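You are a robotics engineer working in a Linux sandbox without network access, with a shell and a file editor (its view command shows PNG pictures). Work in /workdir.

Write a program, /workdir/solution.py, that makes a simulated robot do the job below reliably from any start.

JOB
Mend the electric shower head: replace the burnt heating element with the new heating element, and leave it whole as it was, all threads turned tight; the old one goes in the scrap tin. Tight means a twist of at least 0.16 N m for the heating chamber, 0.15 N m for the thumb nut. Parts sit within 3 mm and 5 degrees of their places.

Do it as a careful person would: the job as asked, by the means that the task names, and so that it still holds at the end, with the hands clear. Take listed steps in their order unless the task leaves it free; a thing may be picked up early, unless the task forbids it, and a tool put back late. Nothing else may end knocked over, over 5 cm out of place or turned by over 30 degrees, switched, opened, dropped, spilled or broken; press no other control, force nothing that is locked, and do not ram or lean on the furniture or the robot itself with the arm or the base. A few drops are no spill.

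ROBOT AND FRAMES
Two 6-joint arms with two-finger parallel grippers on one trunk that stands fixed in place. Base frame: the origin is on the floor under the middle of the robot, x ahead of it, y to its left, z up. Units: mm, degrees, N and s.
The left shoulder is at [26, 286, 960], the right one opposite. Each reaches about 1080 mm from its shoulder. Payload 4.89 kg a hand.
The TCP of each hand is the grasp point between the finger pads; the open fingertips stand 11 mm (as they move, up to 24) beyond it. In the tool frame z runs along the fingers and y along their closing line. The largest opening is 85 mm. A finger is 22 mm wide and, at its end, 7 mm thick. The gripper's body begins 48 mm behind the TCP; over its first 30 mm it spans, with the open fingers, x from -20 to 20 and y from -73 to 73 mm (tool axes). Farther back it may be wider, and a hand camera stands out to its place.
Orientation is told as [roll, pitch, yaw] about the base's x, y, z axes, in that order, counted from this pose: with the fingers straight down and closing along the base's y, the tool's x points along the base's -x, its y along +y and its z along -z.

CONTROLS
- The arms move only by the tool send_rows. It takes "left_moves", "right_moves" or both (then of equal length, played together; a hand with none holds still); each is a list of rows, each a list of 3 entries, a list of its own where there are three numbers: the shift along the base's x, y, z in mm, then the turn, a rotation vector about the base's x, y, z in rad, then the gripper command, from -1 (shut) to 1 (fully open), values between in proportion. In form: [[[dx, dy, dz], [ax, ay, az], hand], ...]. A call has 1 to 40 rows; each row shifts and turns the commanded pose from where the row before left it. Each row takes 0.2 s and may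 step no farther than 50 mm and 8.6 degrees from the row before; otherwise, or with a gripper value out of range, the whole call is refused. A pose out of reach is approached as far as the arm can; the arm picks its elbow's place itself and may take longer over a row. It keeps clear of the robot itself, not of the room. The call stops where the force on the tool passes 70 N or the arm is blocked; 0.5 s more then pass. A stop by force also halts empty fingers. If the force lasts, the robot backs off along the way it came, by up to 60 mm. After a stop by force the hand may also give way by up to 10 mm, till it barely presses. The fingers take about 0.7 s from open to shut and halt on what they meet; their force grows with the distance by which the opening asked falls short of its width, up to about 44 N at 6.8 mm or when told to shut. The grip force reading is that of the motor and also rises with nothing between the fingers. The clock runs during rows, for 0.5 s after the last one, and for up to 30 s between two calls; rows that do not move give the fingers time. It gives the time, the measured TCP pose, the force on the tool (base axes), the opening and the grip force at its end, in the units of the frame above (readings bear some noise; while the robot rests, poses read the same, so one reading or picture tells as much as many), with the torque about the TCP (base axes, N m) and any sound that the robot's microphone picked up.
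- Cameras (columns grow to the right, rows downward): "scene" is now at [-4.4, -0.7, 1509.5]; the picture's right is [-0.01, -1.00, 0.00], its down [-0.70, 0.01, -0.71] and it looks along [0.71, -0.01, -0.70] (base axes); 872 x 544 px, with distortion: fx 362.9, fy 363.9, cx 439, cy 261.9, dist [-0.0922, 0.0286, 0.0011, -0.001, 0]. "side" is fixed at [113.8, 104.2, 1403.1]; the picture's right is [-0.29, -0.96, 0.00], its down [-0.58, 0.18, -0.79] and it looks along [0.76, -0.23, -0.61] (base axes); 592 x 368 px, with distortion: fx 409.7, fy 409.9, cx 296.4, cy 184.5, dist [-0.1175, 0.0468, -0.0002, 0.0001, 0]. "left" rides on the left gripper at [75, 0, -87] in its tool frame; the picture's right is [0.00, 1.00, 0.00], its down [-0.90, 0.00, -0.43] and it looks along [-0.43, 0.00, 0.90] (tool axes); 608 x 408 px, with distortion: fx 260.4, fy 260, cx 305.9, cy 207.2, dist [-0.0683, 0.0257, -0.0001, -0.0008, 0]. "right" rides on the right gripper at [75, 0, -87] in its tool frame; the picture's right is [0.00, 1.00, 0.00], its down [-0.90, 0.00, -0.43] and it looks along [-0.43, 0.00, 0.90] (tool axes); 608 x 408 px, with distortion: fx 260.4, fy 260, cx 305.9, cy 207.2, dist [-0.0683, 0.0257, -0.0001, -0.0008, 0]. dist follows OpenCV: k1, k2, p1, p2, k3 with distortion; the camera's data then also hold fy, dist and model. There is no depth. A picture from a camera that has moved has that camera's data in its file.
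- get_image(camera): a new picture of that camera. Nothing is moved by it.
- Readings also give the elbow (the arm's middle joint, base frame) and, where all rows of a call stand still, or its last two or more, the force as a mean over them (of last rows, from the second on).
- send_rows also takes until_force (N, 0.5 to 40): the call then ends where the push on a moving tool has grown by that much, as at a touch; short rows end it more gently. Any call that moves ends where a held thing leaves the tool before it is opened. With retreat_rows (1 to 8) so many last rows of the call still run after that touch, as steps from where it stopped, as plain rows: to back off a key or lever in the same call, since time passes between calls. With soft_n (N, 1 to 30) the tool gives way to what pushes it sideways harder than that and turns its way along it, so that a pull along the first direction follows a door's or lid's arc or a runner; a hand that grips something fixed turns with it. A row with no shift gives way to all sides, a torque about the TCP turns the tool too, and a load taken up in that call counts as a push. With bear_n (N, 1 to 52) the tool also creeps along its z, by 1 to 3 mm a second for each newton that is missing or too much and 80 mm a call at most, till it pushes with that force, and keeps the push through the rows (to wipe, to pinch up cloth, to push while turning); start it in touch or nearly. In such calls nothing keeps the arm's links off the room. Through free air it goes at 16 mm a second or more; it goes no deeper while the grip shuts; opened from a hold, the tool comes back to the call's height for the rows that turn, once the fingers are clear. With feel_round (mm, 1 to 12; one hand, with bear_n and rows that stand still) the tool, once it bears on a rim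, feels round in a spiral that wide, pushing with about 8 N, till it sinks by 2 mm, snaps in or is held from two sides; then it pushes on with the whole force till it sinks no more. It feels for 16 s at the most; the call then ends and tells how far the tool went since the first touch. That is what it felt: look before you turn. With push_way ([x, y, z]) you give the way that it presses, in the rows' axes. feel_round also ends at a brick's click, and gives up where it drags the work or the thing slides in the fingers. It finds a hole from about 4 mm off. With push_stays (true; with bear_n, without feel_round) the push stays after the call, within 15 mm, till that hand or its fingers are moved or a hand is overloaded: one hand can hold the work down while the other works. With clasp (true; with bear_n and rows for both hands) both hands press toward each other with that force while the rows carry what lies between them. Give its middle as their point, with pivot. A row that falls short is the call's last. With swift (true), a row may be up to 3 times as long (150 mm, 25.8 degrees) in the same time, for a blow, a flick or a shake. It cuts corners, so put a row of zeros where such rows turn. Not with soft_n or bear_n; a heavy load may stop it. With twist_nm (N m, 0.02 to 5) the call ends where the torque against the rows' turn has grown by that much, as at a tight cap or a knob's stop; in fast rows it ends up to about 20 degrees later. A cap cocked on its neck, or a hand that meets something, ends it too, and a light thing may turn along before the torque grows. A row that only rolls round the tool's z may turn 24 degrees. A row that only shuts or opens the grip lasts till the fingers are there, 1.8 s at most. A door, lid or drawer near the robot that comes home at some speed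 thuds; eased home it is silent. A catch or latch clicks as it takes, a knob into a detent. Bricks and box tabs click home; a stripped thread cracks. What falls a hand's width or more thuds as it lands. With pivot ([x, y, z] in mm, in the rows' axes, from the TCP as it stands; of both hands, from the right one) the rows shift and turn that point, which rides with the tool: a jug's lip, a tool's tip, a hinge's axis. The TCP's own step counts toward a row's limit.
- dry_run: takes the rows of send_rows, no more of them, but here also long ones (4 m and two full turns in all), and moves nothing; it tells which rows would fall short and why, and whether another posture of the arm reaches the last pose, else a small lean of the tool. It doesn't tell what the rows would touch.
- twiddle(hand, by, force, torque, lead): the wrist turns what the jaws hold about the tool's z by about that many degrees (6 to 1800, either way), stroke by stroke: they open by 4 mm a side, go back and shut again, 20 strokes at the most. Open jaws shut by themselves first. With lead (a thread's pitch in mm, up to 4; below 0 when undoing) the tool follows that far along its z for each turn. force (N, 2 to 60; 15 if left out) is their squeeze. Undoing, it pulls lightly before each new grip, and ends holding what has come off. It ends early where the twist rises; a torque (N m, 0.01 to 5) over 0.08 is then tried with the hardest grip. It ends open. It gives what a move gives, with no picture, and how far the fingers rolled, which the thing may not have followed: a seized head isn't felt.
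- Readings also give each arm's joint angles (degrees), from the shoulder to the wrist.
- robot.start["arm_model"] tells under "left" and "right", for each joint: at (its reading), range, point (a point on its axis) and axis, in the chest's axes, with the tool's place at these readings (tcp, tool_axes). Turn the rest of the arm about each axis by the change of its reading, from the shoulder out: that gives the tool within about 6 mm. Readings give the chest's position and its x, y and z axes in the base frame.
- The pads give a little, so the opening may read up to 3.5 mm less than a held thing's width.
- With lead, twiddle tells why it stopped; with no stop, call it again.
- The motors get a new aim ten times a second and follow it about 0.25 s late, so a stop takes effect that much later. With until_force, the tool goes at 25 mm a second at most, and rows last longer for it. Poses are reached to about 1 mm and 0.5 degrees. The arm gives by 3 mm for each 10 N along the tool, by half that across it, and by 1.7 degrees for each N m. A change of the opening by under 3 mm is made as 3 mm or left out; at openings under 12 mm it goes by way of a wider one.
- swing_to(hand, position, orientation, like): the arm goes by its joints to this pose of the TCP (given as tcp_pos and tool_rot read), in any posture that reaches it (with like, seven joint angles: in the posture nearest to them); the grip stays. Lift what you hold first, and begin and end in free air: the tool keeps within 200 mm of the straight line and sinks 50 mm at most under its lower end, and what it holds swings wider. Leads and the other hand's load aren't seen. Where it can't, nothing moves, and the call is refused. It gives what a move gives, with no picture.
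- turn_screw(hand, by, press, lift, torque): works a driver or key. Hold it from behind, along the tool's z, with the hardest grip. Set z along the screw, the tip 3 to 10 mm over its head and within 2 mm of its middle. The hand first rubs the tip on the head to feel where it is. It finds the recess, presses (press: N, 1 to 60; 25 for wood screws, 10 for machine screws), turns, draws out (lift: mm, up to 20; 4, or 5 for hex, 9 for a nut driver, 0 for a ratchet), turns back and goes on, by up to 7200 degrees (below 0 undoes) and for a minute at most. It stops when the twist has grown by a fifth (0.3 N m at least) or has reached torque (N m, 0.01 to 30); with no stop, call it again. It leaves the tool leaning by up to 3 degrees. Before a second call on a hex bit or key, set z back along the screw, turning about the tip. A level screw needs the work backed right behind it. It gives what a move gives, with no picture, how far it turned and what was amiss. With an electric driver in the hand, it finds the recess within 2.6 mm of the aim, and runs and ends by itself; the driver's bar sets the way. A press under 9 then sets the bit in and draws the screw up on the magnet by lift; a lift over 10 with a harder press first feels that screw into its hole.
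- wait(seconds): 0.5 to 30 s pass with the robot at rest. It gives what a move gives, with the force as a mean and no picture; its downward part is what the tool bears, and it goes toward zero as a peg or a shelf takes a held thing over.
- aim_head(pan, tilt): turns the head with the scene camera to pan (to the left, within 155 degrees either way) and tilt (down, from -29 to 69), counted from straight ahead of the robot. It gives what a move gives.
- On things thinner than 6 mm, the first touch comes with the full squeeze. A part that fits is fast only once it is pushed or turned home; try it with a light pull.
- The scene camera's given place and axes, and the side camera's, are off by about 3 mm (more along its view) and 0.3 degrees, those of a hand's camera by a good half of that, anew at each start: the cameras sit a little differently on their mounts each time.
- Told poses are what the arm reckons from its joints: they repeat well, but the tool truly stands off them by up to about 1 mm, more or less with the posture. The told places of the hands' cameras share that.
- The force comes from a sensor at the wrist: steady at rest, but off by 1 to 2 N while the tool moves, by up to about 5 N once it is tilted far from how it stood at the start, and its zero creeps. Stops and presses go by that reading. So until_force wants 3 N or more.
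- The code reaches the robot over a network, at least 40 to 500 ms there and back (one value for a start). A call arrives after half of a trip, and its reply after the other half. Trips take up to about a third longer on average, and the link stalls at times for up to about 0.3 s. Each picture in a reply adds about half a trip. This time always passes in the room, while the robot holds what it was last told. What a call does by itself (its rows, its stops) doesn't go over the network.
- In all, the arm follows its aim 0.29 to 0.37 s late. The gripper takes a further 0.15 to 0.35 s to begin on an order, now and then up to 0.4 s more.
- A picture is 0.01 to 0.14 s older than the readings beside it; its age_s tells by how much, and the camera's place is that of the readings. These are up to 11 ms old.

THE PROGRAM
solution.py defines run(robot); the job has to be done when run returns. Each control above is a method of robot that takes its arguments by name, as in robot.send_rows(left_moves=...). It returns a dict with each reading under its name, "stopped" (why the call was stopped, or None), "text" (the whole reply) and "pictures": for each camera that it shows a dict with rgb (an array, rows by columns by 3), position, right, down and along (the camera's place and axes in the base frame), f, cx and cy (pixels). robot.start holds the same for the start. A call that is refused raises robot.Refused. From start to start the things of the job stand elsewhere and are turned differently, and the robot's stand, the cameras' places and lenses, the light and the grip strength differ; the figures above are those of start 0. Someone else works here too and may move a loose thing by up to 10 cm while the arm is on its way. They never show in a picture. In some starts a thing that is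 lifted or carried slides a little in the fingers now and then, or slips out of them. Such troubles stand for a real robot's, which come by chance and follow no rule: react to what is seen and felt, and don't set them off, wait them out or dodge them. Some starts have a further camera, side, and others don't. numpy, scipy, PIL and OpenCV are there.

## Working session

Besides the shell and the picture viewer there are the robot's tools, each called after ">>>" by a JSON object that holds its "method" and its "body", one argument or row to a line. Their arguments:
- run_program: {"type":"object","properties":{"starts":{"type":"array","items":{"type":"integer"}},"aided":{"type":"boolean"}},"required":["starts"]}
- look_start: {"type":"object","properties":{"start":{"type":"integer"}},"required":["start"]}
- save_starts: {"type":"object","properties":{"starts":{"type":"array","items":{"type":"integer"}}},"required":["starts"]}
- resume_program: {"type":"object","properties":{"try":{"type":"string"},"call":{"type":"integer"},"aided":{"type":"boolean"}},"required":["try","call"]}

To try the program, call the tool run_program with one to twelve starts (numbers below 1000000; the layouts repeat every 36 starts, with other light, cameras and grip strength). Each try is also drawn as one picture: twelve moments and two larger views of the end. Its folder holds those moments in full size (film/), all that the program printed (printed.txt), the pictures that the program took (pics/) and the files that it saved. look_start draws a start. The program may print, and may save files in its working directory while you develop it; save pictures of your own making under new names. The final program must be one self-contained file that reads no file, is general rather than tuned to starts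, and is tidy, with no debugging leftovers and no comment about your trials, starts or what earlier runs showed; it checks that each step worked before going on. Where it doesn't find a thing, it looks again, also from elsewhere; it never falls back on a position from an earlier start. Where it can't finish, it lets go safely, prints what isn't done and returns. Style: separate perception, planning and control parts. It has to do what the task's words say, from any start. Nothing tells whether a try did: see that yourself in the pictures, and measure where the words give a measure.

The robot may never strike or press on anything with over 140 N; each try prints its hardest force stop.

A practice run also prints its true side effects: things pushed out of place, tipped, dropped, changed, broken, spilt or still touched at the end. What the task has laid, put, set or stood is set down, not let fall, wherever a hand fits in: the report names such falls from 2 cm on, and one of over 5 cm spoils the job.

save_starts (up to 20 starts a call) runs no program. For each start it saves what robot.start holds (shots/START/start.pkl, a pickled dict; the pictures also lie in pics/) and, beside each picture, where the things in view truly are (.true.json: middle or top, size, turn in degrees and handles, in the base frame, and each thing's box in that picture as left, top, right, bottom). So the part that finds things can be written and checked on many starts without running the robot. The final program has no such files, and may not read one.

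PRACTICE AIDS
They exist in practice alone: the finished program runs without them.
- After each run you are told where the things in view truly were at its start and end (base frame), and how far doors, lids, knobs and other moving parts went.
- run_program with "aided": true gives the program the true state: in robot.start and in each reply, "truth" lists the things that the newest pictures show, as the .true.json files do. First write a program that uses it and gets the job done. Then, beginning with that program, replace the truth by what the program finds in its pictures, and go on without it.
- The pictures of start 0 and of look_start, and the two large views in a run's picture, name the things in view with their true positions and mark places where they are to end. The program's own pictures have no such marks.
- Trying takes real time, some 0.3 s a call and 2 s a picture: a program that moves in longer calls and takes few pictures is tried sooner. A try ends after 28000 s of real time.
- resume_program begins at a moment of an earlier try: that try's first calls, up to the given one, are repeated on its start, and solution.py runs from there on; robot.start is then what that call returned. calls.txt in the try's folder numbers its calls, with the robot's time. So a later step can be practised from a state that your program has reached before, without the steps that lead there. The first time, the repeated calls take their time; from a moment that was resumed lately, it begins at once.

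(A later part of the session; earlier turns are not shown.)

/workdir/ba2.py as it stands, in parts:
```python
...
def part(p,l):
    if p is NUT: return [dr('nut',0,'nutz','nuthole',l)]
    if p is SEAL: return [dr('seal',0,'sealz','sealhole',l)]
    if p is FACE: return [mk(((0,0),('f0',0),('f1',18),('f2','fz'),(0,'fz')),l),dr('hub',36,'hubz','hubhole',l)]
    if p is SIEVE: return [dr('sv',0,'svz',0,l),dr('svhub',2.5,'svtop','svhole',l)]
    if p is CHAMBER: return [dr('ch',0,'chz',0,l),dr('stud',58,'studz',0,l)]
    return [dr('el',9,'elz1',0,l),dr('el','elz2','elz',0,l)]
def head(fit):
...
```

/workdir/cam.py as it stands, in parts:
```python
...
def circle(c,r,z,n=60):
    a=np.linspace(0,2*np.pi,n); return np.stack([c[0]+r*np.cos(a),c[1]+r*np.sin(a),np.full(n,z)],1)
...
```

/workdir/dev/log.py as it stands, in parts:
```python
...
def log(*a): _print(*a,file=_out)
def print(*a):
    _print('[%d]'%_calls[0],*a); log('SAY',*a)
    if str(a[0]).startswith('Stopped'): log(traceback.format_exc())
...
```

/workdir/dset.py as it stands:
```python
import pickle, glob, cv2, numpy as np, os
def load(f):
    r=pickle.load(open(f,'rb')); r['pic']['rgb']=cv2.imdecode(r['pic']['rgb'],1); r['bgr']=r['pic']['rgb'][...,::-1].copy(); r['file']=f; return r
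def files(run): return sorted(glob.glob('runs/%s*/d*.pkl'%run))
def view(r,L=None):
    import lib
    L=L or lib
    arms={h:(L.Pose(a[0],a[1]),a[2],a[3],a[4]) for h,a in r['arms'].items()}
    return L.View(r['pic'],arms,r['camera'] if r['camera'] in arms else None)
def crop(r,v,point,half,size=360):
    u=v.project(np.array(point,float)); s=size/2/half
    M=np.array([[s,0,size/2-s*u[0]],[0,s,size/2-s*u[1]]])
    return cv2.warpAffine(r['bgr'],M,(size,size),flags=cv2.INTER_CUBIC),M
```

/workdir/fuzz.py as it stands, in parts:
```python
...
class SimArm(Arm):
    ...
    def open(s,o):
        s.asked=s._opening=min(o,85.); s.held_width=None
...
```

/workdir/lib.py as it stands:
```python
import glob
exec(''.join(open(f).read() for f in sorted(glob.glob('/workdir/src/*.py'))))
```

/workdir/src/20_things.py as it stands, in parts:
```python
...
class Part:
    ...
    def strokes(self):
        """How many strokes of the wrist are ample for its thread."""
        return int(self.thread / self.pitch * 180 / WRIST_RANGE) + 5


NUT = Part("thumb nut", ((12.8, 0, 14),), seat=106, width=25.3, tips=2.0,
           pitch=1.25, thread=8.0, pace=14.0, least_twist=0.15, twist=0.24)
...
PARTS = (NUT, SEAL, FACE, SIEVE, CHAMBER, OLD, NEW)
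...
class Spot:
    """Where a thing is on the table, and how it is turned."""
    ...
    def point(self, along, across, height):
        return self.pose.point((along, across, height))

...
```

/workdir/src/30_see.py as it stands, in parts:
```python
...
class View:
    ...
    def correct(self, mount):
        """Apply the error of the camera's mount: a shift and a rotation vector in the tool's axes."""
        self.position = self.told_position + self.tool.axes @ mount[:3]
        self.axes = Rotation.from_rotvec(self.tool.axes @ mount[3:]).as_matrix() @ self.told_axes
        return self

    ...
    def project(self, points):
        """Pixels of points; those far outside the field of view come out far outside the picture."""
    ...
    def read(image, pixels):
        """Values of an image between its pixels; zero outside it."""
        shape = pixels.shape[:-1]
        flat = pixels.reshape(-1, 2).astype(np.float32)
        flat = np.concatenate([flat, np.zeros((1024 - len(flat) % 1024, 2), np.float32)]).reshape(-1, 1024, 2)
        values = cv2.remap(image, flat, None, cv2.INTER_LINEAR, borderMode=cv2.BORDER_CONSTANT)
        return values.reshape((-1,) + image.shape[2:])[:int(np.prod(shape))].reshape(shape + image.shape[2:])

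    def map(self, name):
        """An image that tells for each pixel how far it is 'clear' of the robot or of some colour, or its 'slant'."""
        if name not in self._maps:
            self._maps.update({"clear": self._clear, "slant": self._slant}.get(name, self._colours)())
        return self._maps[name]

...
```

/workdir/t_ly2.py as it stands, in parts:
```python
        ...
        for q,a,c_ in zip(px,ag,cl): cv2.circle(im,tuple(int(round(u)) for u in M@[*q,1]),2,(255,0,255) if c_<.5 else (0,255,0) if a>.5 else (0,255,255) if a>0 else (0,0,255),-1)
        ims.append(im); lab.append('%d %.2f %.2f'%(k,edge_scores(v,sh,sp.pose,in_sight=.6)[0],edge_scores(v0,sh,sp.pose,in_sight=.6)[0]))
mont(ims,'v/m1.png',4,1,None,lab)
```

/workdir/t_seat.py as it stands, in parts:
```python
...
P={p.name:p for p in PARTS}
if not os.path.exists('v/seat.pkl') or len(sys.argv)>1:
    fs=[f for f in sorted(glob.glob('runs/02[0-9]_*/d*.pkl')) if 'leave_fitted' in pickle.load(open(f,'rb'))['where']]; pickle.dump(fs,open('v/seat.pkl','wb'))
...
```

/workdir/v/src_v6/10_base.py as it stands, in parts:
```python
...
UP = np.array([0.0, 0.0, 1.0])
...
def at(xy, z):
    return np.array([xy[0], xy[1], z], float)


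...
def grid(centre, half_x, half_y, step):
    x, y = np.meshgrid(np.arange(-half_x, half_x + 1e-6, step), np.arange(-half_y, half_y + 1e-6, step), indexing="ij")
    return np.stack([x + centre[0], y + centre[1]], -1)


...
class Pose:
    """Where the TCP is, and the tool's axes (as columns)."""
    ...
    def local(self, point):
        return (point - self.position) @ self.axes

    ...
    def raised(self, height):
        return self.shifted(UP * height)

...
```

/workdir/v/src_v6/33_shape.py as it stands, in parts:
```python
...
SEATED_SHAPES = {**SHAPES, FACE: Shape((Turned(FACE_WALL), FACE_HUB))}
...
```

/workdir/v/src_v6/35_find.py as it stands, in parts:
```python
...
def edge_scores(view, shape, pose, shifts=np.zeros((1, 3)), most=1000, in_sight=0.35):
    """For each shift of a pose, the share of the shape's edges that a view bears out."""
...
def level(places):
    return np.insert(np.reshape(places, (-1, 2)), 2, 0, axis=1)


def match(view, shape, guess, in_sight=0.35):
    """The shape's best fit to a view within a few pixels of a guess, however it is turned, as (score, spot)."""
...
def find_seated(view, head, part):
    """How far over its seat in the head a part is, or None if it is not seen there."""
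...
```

```bash
cd /workdir; cat > t_seat2.py <<'E'
import dset,pickle,sys
from lib import *
P={p.name:p for p in PARTS}; ims=[]; sc={}
for f in pickle.load(open('v/seat.pkl','rb')):
    r=dset.load(f); v=dset.view(r).correct(r['mount']); part=P[r['fitted'][-1]]; head=Spot(*r['head'])
    shape=SEATED_SHAPES[part]; rise=find_seated(v,head,part)
    pose=head.pose.raised(part.seat); s=edge_scores(v,shape,pose,level(grid((0,0),2,2,.5))).max(); s0=edge_scores(v,shape,pose,np.arange(-3,3,.5)[:,None]*UP).max()
    sc.setdefault(part.name,[]).append((s,s0))
    if part is NUT and s0<.5:
        im,M=dset.crop(r,v,pose.position+UP*7,40,400)
        px=v.project(pose.point(shape.strokes(v,pose).mean(1))); cl=v.read(v.map('clear'),px)
        for p,c in zip(px@M[:,:2].T+M[:,2],cl):
            if c>.5: cv2.circle(im,tuple(int(x) for x in p),1,(0,255,0),-1)
        cv2.putText(im,f[5:-4]+' %.2f %.2f'%(s,s0),(4,16),0,.5,(0,0,255),1); ims.append(im)
for n,s in sc.items(): print(n,np.percentile(s,[0,2,5,50],axis=0).round(2).T.tolist())
ims=ims[:8]
while len(ims)%4: ims.append(ims[0]*0)
cv2.imwrite('v/a.png',np.vstack([np.hstack(ims[i:i+4]) for i in range(0,len(ims),4)]))
E
python3 t_seat2.py
```

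```text
new heating element [[0.66, 0.67, 0.7, 0.79], [0.66, 0.67, 0.7, 0.79]]
heating chamber [[0.72, 0.75, 0.75, 0.78], [0.71, 0.74, 0.74, 0.77]]
sieve disc [[0.66, 0.66, 0.67, 0.7], [0.64, 0.65, 0.66, 0.7]]
spray face [[0.45, 0.53, 0.55, 0.69], [0.44, 0.51, 0.54, 0.68]]
seal ring [[0.32, 0.7, 0.75, 0.79], [0.2, 0.62, 0.72, 0.78]]
thumb nut [[0.3, 0.35, 0.39, 0.49], [0.29, 0.35, 0.38, 0.47]]
```

View /workdir/v/a.png

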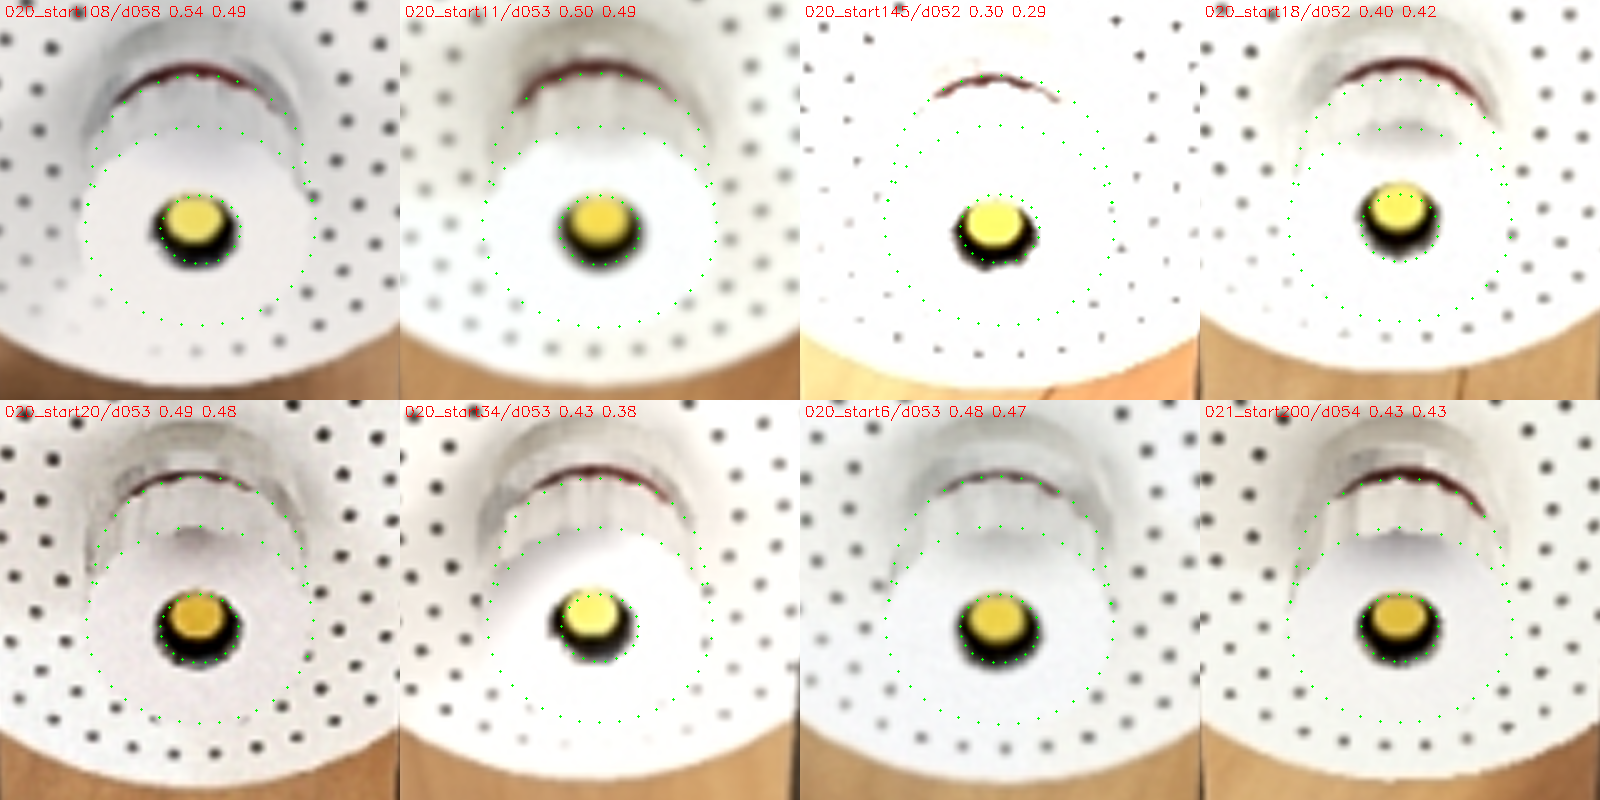

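```bash
cd /workdir; grep -n -B12 -A8 'PIC d054' runs/020_start108/log.txt | cut -c1-220; grep -n -B7 -A12 'slipped' runs/026_start421/log.txt | cut -c1-250
```

```text
384-319 682 face:put_on/lower_into_place R n20 d[0.0,0.0,-48.0] g0 unti=4.0 > p[877.9,-93.0,853.4] y129 F[0.3,0.5,0.3] T0.02 w27.9 TOUCH
385-320 683 face:put_on/leave_fitted/let_go R n2 g45 > p[877.9,-93.0,853.4] y129 F[0.2,0.1,0.1] T0.01 w45.2
386-321 685 face:put_on/leave_fitted/let_go/rise R n3 d[0.0,0.0,44.6] g45 > p[877.6,-93.0,897.4] y129 F[-0.5,0.8,-0.9] T0.01 w45.2
387-322 PIC d052 right face:put_on/leave_fitted | NOW spray face [877.0,-94.0,814.0] tilt 0 yaw -19.0
388-    = find_seated 0.5 (0.0s)
389-323 688 ring:pick_up/over_part/hover R n12 d[-36.3,-85.8,-98.0] w[0,0,-45] g47 > p[840.5,-178.9,799.9] y84 F[0.3,1.0,0.0] T0.01 w48.0
390-324 PIC d053 right ring:pick_up/over_part/hover
391-    = find_near Spot(841.2,-178.1,189.8) true seal ring [841.0,-179.0] 9.0 (0.0s)
392-325 690 ring:pick_up/close_on R n7 d[0.5,0.9,-33.6] g47 unti=8.0 > p[841.6,-178.4,766.3] y84 F[-0.6,0.3,-0.2] T0.02 w48.0
393-326 692 ring:pick_up/close_on R n2 g18 > p[841.6,-178.4,766.3] y84 F[-0.6,0.1,-0.8] T0.03 w20.4
394-327 694 ring:pick_up/rise R n3 d[0.0,0.0,16.0] g18 > p[841.6,-178.1,782.2] y84 F[0.4,0.0,-0.6] T0.01 w20.4
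395-328 696 ring:put_on/over_head R n9 d[35.3,84.9,115.9] w[0,0,-30] g18 > p[876.5,-93.0,897.6] y54 F[-0.1,0.2,-0.6] T0.01 w20.4
396:329 PIC d054 right ring:put_on/over_head | HELD foot [2.7,-1.2,25.6] tilt 0 spin -73
397-    = find_held foot[-0.2,-0.1,29.9] (0.0s)
398-330 698 ring:put_on/lower_into_place R n3 g18 > p[876.5,-93.2,898.0] y54 F[-0.6,0.4,-0.5] T0.02 w20.4
399-331 699 ring:put_on/lower_into_place R n1 d[-0.1,0.1,-2.4] g18 unti=6.0 > p[876.6,-93.0,896.0] y54 F[-0.6,0.4,-0.6] T0.02 w20.4
400-332 700 ring:put_on/lower_into_place R n1 d[0.0,0.0,-5.0] g18 > p[876.5,-93.0,890.6] y54 F[-0.3,0.2,-0.2] T0.01 w20.4
401-333 701 ring:put_on/lower_into_place R n13 d[0.0,0.0,-32.0] g18 unti=4.0 > p[876.8,-93.0,882.0] y54 F[-0.2,0.4,0.3] T0.03 w20.4 TOUCH
402-334 702 ring:put_on/lower_into_place R n1 d[0.0,0.0,4.0] g18 > p[876.7,-92.8,886.1] y54 F[-0.3,0.6,-0.2] T0.02 w20.4
403-335 703 ring:put_on/lower_into_place R n1 d[-0.9,0.0,4.9] g18 > p[875.6,-93.0,891.4] y54 F[0.0,0.3,-0.5] T0.02 w20.4
404-336 705 ring:put_on/lower_into_place R n13 d[0.0,0.0,-32.0] g18 unti=4.0 > p[875.6,-92.8,881.8] y54 F[0.1,0.3,0.5] T0.02 w20.4 TOUCH
139-116 PIC d024 right disc:take_off/over_head
140-    = find_near Spot(845.4,-66.7,156.2) true heating chamber [845.0,-66.0] -24.0 (0.0s)
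141-117 275 disc:take_off/close_on R n12 d[-0.5,-0.6,-58.1] g40 unti=8.0 > p[845.7,-66.1,840.2] y-103 F[0.5,0.2,0.6] T-0.01 w39.8
142-118 276 disc:take_off/close_on R n2 g0 > p[845.7,-66.1,840.1] y-103 F[0.6,0.2,0.6] T0.00 w21.4
143-119 278 disc:take_off R n6 d[0.0,0.0,12.0] g0 > p[845.7,-66.4,852.2] y-103 F[0.5,0.2,-0.1] T-0.03 w21.4
144-120 280 disc:take_off/rise R n5 d[0.0,0.0,50.2] g0 > p[845.6,-66.3,901.9] y-103 F[0.6,0.0,0.0] T-0.02 w21.4
145-121 284 disc:lay_aside R n13 d[-179.5,-59.7,-112.0] w[0,0,-45] g0 > p[666.0,-125.8,791.5] y-148 F[0.7,0.3,0.5] T0.01 w0.0 STOP stopped in row 13 (right hand): the held thing left the tool; the commanded pose is now the measured one
146:SAY Setback: what the right hand held has slipped out.
147-122 286 get_clear R n2 g38 > p[665.7,-125.8,791.8] y-148 F[0.6,0.2,0.4] T0.01 w37.8
148-123 289 get_clear/rise R n9 d[0.0,0.0,122.5] g38 > p[665.7,-125.9,913.8] y-148 F[0.5,0.3,0.3] T-0.02 w37.8
149-124 294 disc:locate/seek_part/seek R n24 d[-27.3,-13.2,46.0] w[1,0,174] g38 > p[638.7,-139.4,959.7] y26 F[0.6,0.2,-0.1] T-0.02 w37.8
150-125 PIC d025 right disc:locate/seek_part/seek | NOW sieve disc [667.0,-125.0,747.0] tilt 0 yaw -84.0
151-    = find_part Spot(667.1,-126.1,0.6) true sieve disc [667.0,-125.0] -84.0 (0.2s)
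152-126 298 disc:locate/seek_part/seek/find R n11 d[6.8,33.9,0.0] w[0,0,-70] g38 > p[646.5,-105.2,959.5] y-44 F[0.3,-0.4,0.2] T0.00 w37.8
153-127 PIC d026 right disc:locate/seek_part/seek/find
154-    = find_part Spot(667.1,-126.4,0.0) true sieve disc [667.0,-125.0] -84.0 (0.1s)
155-128 301 disc:pick_up R n2 g46 > p[646.6,-105.3,959.4] y-44 F[-0.1,-0.4,0.6] T0.01 w46.0
156-129 305 disc:pick_up/over_part/hover R n16 d[21.6,-21.2,-154.0] w[0,0,75] g46 > p[667.8,-126.6,806.2] y31 F[0.9,0.3,0.5] T0.01 w46.0
157-130 PIC d027 right disc:pick_up/over_part/hover
158-    = find_near Spot(667.2,-125.9,0.0) true sieve disc [667.0,-125.0] -84.0 (0.0s)
159-131 308 disc:pick_up/close_on R n8 d[0.1,0.5,-36.1] g46 unti=8.0 > p[668.7,-125.6,770.0] y31 F[0.8,0.5,0.3] T-0.01 w46.0
160-132 310 disc:pick_up/close_on R n2 g0 > p[668.7,-125.5,770.1] y31 F[0.7,0.2,0.5] T0.00 w21.4
161-133 312 disc:pick_up R n3 d[0.0,0.0,16.0] g0 > p[668.9,-125.4,785.5] y31 F[1.1,-0.2,-0.7] T-0.02 w21.4
162-134 314 disc:lay_aside R n22 d[249.9,-264.4,4.1] g0 > p[668.5,-125.1,873.4] y31 F[0.5,-0.2,0.1] T-0.01 w0.0 STOP stopped in row 4 (right hand): the held thing left the tool; the commanded pose is now the measured one
163:SAY Setback: what the right hand held has slipped out.
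164-135 316 get_clear R n2 g38 > p[668.6,-125.1,873.6] y31 F[0.4,0.1,-0.1] T-0.01 w37.8
165-136 318 get_clear/rise R n3 d[0.0,0.0,40.6] g38 > p[668.4,-125.3,914.3] y31 F[0.7,0.2,0.3] T-0.02 w37.8
166-137 319 disc:locate/seek_part/seek R n4 d[-27.1,-13.3,46.0] w[0,0,-5] g38 > p[641.5,-138.7,959.6] y26 F[0.8,0.5,-0.5] T0.00 w37.8
167-138 PIC d028 right disc:locate/seek_part/seek
168-    = find_part Spot(668.0,-126.4,-1.7) true sieve disc [668.0,-125.0] -76.0 (0.2s)
169-139 323 disc:locate/seek_part/seek/find R n11 d[5.1,32.9,0.0] w[0,0,-70] g38 > p[646.6,-105.8,959.8] y-44 F[0.3,-0.4,0.2] T-0.01 w37.8
170-140 PIC d029 right disc:locate/seek_part/seek/find
171-    = find_part Spot(667.9,-126.5,-0.0) true sieve disc [668.0,-125.0] -76.0 (0.1s)
172-141 325 disc:pick_up R n2 g46 > p[646.6,-106.0,959.9] y-44 F[0.4,-0.3,0.1] T-0.01 w46.0
173-142 330 disc:pick_up/over_part/hover R n16 d[21.3,-21.0,-154.0] w[0,0,75] g46 > p[667.8,-125.5,806.6] y31 F[0.6,0.2,-0.3] T0.00 w46.0
174-143 PIC d030 right disc:pick_up/over_part/hover
175-    = find_near Spot(668.1,-125.9,-0.0) true sieve disc [668.0,-125.0] -76.0 (0.0s)
--
299-247 551 chamber:pick_up/over_part/hover R n13 d[-252.5,-23.7,48.0] w[0,0,-30] g72 > p[592.4,-90.5,895.9] y24 F[1.1,0.8,0.1] T0.01 w71.8
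300-248 PIC d045 right chamber:pick_up/over_part/hover
301-    = find_near Spot(592.3,-90.9,-381.9) true heating chamber [593.0,-90.0] 108.0 (0.0s)
302-249 556 chamber:pick_up/close_on R n19 d[-0.7,-0.2,-90.3] g72 unti=8.0 > p[593.1,-90.8,805.1] y24 F[0.6,0.3,0.1] T0.01 w71.8
303-250 559 chamber:pick_up/close_on R n2 g0 > p[593.1,-90.8,805.2] y24 F[1.1,0.4,0.1] T-0.01 w47.6
304-251 560 chamber:pick_up R n3 d[0.0,0.0,16.0] g0 > p[593.1,-90.8,821.0] y24 F[0.7,0.5,-1.0] T-0.01 w47.6
305-252 562 chamber:put_on/over_head R n29 d[252.6,24.1,65.5] w[0,0,158] g0 > p[593.8,-90.8,945.0] y24 F[0.8,0.4,-0.5] T-0.02 w22.6 STOP stopped in row 5 (right hand): the held thing left the tool; the commanded pose is now the measured one
306:SAY Setback: what the right hand held has slipped out.
307-253 564 get_clear R n2 g64 > p[593.7,-90.7,945.4] y24 F[0.5,0.4,-0.5] T-0.02 w64.0
308-254 566 chamber:locate/seek_part/seek R n3 d[-25.6,-15.7,15.0] w[0,0,8] g64 > p[568.5,-106.4,960.5] y32 F[1.2,0.4,0.2] T0.00 w64.4
309-255 PIC d046 right chamber:locate/seek_part/seek | NOW heating chamber [598.0,-106.0,792.0] tilt 0 yaw 105.0
310-    = find_part Spot(597.3,-106.5,-0.5) true heating chamber [598.0,-106.0] 105.0 (2.2s)
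311-256 571 chamber:locate/seek_part/seek/find R n9 d[6.1,19.1,0.0] w[0,0,-71] g64 > p[574.5,-87.8,960.3] y-40 F[0.9,0.2,-0.1] T0.00 w64.0
312-257 PIC d047 right chamber:locate/seek_part/seek/find
313-    = find_part Spot(597.1,-106.7,-0.3) true heating chamber [598.0,-106.0] 105.0 (1.2s)
314-258 574 chamber:pick_up R n2 g72 > p[574.6,-87.9,960.3] y-40 F[0.6,0.2,0.2] T0.00 w72.2
315-259 577 chamber:pick_up/over_part/hover R n8 d[22.9,-19.3,-64.0] w[0,0,45] g72 > p[597.7,-106.6,896.6] y5 F[0.1,0.4,0.6] T0.00 w72.2
316-260 PIC d048 right chamber:pick_up/over_part/hover
317-    = find_near Spot(597.2,-106.6,-0.3) true heating chamber [598.0,-106.0] 105.0 (0.0s)
318-261 582 chamber:pick_up/close_on R n19 d[0.1,0.1,-90.3] g72 unti=8.0 > p[597.6,-106.4,804.9] y5 F[0.6,0.3,0.0] T0.00 w72.2
```

```bash
cd /workdir; python3 - <<'E'
import glob,re,collections
D=collections.defaultdict(list)
for f in sorted(glob.glob('runs/02[0-9]_*/log.txt')):
    c=collections.Counter()
    for l in open(f):
        m=re.match(r'\d+ \d+ (\w+):\S*lower_into_place R .*unti=4',l)
        if m: c[m[1]]+=1
    for k,v in c.items(): D[k].append((v,f[5:-8]))
for k,v in D.items(): print(k,sorted(collections.Counter(x for x,_ in v).items()),[x for x in v if x[0]>3])
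E
grep -n 'ring:put_on/lower' runs/020_start108/log.txt | grep TOUCH | cut -c1-200
```

```text
new [(1, 63)] []
chamber [(1, 60)] []
disc [(1, 56), (2, 1), (3, 1), (5, 1)] [(5, '020_start34')]
face [(1, 57)] []
ring [(1, 40), (2, 11), (3, 3), (6, 1), (7, 1), (12, 1)] [(12, '020_start108'), (7, '026_start416'), (6, '026_start421')]
nut [(1, 56)] []
401:333 701 ring:put_on/lower_into_place R n13 d[0.0,0.0,-32.0] g18 unti=4.0 > p[876.8,-93.0,882.0] y54 F[-0.2,0.4,0.3] T0.03 w20.4 TOUCH
404:336 705 ring:put_on/lower_into_place R n13 d[0.0,0.0,-32.0] g18 unti=4.0 > p[875.6,-92.8,881.8] y54 F[0.1,0.3,0.5] T0.02 w20.4 TOUCH
407:339 709 ring:put_on/lower_into_place R n13 d[0.0,0.0,-32.0] g18 unti=4.0 > p[876.6,-94.1,881.7] y54 F[-0.5,0.6,0.7] T0.01 w20.4 TOUCH
410:342 713 ring:put_on/lower_into_place R n13 d[0.0,0.0,-32.0] g18 unti=4.0 > p[877.0,-91.8,880.1] y54 F[-0.3,0.4,-0.3] T0.01 w21.6 TOUCH
413:345 718 ring:put_on/lower_into_place R n13 d[0.0,0.0,-32.0] g18 unti=4.0 > p[878.0,-92.9,880.5] y54 F[-0.1,1.5,-0.2] T0.02 w22.0 TOUCH
416:348 722 ring:put_on/lower_into_place R n13 d[0.0,0.0,-32.0] g18 unti=4.0 > p[875.9,-93.9,881.2] y54 F[0.1,0.4,0.7] T0.02 w22.0 TOUCH
419:351 725 ring:put_on/lower_into_place R n13 d[0.0,0.0,-32.0] g18 unti=4.0 > p[876.5,-92.0,880.2] y54 F[0.6,1.3,-0.4] T0.02 w22.0 TOUCH
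422:354 729 ring:put_on/lower_into_place R n13 d[0.0,0.0,-32.0] g18 unti=4.0 > p[877.9,-93.6,881.2] y54 F[-0.1,1.0,0.1] T0.02 w22.0 TOUCH
425:357 733 ring:put_on/lower_into_place R n13 d[0.0,0.0,-32.0] g18 unti=4.0 > p[877.9,-92.2,879.5] y54 F[-0.7,0.8,-0.9] T0.01 w22.0 TOUCH
428:360 737 ring:put_on/lower_into_place R n13 d[0.0,0.0,-32.0] g18 unti=4.0 > p[875.0,-92.8,881.2] y54 F[-0.3,0.7,0.6] T0.01 w22.0 TOUCH
431:363 741 ring:put_on/lower_into_place R n13 d[0.0,0.0,-32.0] g18 unti=4.0 > p[876.5,-95.0,881.4] y54 F[-0.2,0.4,0.7] T0.01 w22.0 TOUCH
434:366 746 ring:put_on/lower_into_place R n13 d[0.0,0.0,-32.0] g18 unti=4.0 > p[877.4,-90.7,863.5] y54 F[-0.1,0.9,0.6] T0.01 w22.0 TOUCH
```

```bash
cd /workdir; cat > t_miss.py <<'E'
import glob,re,pickle,numpy as np,dset
from lib import *
rows=[]
for d in sorted(glob.glob('runs/02[0-9]_*')):
    L=open(d+'/log.txt').read().split('\n')
    ix=[i for i,l in enumerate(L) if 'ring:put_on/lower_into_place' in l and 'unti=4' in l]
    if not ix: continue
    j=max(i for i in range(ix[0]) if 'PIC' in L[i]); n=re.search(r'PIC (d\d+)',L[j])[1]; r=dset.load(d+'/'+n+'.pkl')
    if 'seal ring' not in r['truth']: continue
    a=r['arms']['right']; tool=Pose(a[0],a[1]); foot=tool.local(np.array(r['truth']['seal ring']['centre'],float)-UP*4)
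    studs=[]
    for k in range(int(n[1:])-8,int(n[1:])+5):
        try: t=pickle.load(open(d+'/d%03d.pkl'%k,'rb'))
        except Exception: continue
        if 'heating chamber' in t['truth'] and 'heating chamber' in t['fitted']: studs.append(t['truth']['heating chamber']['centre'][:2])
    if not studs: continue
    stud=np.mean(studs,0); est=[float(x) for x in re.search(r'foot\[(.*?)\]',L[j+1])[1].split(',')]
    v=dset.view(r).correct(r['mount'])
    e_head=(at(r['head'][0]-stud,0)@tool.axes)[:2]; e_foot=(foot-est)[:2]; e_prior=(foot-r['foot'])[:2]
    rows.append((len(ix),*e_head,*e_foot,*e_prior)); 
    if len(ix)>1: print(d[5:],len(ix),'head',e_head.round(1),'foot',e_foot.round(1),'miss',(e_head+e_foot).round(1),'with prior',(e_head+e_prior).round(1))
R=np.array(rows)
for name,s in(('first',R[:,0]==1),('more',R[:,0]>1),('all',R[:,0]>0)):
    m=R[s,1:3]+R[s,3:5]; p=R[s,1:3]+R[s,5:7]; print(name,s.sum(),'miss',m.mean(0).round(2),m.std(0).round(2),'prior',p.mean(0).round(2),p.std(0).round(2),'head',R[s,1:3].mean(0).round(2),R[s,1:3].std(0).round(2))
E
python3 t_miss.py
```

```text
020_start108 12 head [-0.6  0.8] foot [ 2.8 -1.1] miss [ 2.3 -0.3] with prior [ 2.3 -0.4]
020_start11 2 head [ 0.7 -0.1] foot [-0.1  0.6] miss [0.6 0.5] with prior [0.6 0.6]
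020_start145 3 head [-0.1  0.8] foot [-0.2 -0.2] miss [-0.3  0.6] with prior [-0.4  0.6]
020_start18 2 head [-0.4 -0.1] foot [0.2 0. ] miss [-0.3 -0.1] with prior [-0.4 -0.1]
020_start27 2 head [-0.6  0.3] foot [ 0.1 -0.1] miss [-0.4  0.3] with prior [-0.5  0.3]
021_start207 2 head [-0.1 -0.7] foot [-0.1  0.2] miss [-0.1 -0.4] with prior [-0.6 -0.5]
022_start19 2 head [-0.5 -0.5] foot [ 0.6 -0.2] miss [ 0.1 -0.7] with prior [-0.8 -0.8]
022_start7 2 head [-0.3 -0.1] foot [ 1.2 -0.2] miss [ 0.9 -0.3] with prior [ 1.  -0.3]Traceback (most recent call last):
  File "/workdir/t_miss.py", line 5, in <module>
    L=open(d+'/log.txt').read().split('\n')
      ~~~~^^^^^^^^^^^^^^
FileNotFoundError: [Errno 2] No such file or directory: 'runs/024_start300/log.txt'
```

```bash
cd /workdir; sed -i "s#'runs/02\[0-9\]_\*'#'runs/02[0-35-9]_*'#" t_miss.py; python3 t_miss.py
```

```text
020_start108 12 head [-0.6  0.8] foot [ 2.8 -1.1] miss [ 2.3 -0.3] with prior [ 2.3 -0.4]
020_start11 2 head [ 0.7 -0.1] foot [-0.1  0.6] miss [0.6 0.5] with prior [0.6 0.6]
020_start145 3 head [-0.1  0.8] foot [-0.2 -0.2] miss [-0.3  0.6] with prior [-0.4  0.6]
020_start18 2 head [-0.4 -0.1] foot [0.2 0. ] miss [-0.3 -0.1] with prior [-0.4 -0.1]
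020_start27 2 head [-0.6  0.3] foot [ 0.1 -0.1] miss [-0.4  0.3] with prior [-0.5  0.3]
021_start207 2 head [-0.1 -0.7] foot [-0.1  0.2] miss [-0.1 -0.4] with prior [-0.6 -0.5]
022_start19 2 head [-0.5 -0.5] foot [ 0.6 -0.2] miss [ 0.1 -0.7] with prior [-0.8 -0.8]
022_start7 2 head [-0.3 -0.1] foot [ 1.2 -0.2] miss [ 0.9 -0.3] with prior [ 1.  -0.3]
025_start316 2 head [-0.4  0.1] foot [ 0.8 -0. ] miss [0.4 0. ] with prior [-0.1  0. ]
026_start403 3 head [-0.3 -0.2] foot [ 0.2 -0.3] miss [-0.  -0.5] with prior [-1.1 -0.5]
026_start416 7 head [-0.6  0.3] foot [3.8 0.1] miss [3.2 0.4] with prior [-0.3  0.4]
026_start417 2 head [ 0.3 -0.5] foot [ 0.6 -0.1] miss [ 0.9 -0.6] with prior [ 0.5 -0.6]
026_start421 6 head [-0.6  0.4] foot [ 2.9 -0.1] miss [2.2 0.4] with prior [-0.6  0.3]
026_start426 2 head [-0.1 -0.5] foot [ 0.2 -0.2] miss [ 0.1 -0.8] with prior [ 0.  -0.8]
026_start427 2 head [-0.7 -0.3] foot [ 1.9 -0.1] miss [ 1.2 -0.4] with prior [ 1.2 -0.4]
026_start428 3 head [-0.2 -0.7] foot [4.4 0.2] miss [ 4.2 -0.5] with prior [ 0.7 -0.5]
first 36 miss [0.29 0.14] [0.58 0.51] prior [-0.07  0.16] [0.67 0.53] head [0.01 0.09] [0.5  0.45]
more 16 miss [ 0.94 -0.15] [1.33 0.43] prior [ 0.09 -0.17] [0.86 0.45] head [-0.28 -0.06] [0.35 0.46]
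all 52 miss [0.49 0.05] [0.93 0.5 ] prior [-0.02  0.06] [0.74 0.53] head [-0.08  0.04] [0.47 0.46]
```

```bash
cd /workdir; for f in $(grep -l 'left the tool\|slipped out' runs/0*/log.txt); do echo "== $f"; grep -A9 'left the tool' $f | grep 'left the tool\|NOW' | sed -E 's/F\[[^]]*\] T\S+//; s/; the commanded.*//' | cut -c1-230; done; grep -l slipped runs/024*/printed.txt
```

```text
== runs/016_start13/log.txt
 99  216.8 bring(face)/lay_aside(face) R n13 d[108.0, -132.0, -116.0] w[0, 0, 0] g0  -> p[877.8, -265.8, 818.7] r[-0.3, 0.2, -47.2]  w0.0  STOP stopped in row 13 (right hand): the held thing left the tool
== runs/022_start19/log.txt
234 549 chamber:put_on/over_head/_go2 R n19 d[131.3,95.6,65.1] w[0,0,102] g0 > p[692.4,-155.7,906.6] y86  w18.5 STOP stopped in row 5 (right hand): the held thing left the tool
237 PIC d040 right chamber:locate/seek_thing/seek | NOW heating chamber [660.0,-174.0,792.0] tilt 0 yaw -80.0
== runs/022_start4/log.txt
158 338 chamber:take_off/rise R n4 d[0.0,0.0,46.4] g0 > p[815.3,-224.2,888.2] y170  w29.6 STOP stopped in row 4 (right hand): the held thing left the tool
== runs/025_start316/log.txt
105 250 face:lay_aside R n14 d[48.0,-204.0,-112.0] g0 > p[872.5,-326.3,821.1] y-47  w0.0 STOP stopped in row 14 (right hand): the held thing left the tool
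109 PIC d022 right face:locate/seek_part/seek | NOW spray face [869.0,-330.0,764.0] tilt 0 yaw 19.0
== runs/025_start317/log.txt
270 577 disc:put_on/over_head R n10 d[132.5,72.8,116.8] g0 > p[637.7,-88.3,903.3] y134  w0.0 STOP stopped in row 5 (right hand): the held thing left the tool
== runs/026_start421/log.txt
121 284 disc:lay_aside R n13 d[-179.5,-59.7,-112.0] w[0,0,-45] g0 > p[666.0,-125.8,791.5] y-148  w0.0 STOP stopped in row 13 (right hand): the held thing left the tool
125 PIC d025 right disc:locate/seek_part/seek | NOW sieve disc [667.0,-125.0,747.0] tilt 0 yaw -84.0
134 314 disc:lay_aside R n22 d[249.9,-264.4,4.1] g0 > p[668.5,-125.1,873.4] y31  w0.0 STOP stopped in row 4 (right hand): the held thing left the tool
252 562 chamber:put_on/over_head R n29 d[252.6,24.1,65.5] w[0,0,158] g0 > p[593.8,-90.8,945.0] y24  w22.6 STOP stopped in row 5 (right hand): the held thing left the tool
255 PIC d046 right chamber:locate/seek_part/seek | NOW heating chamber [598.0,-106.0,792.0] tilt 0 yaw 105.0
```

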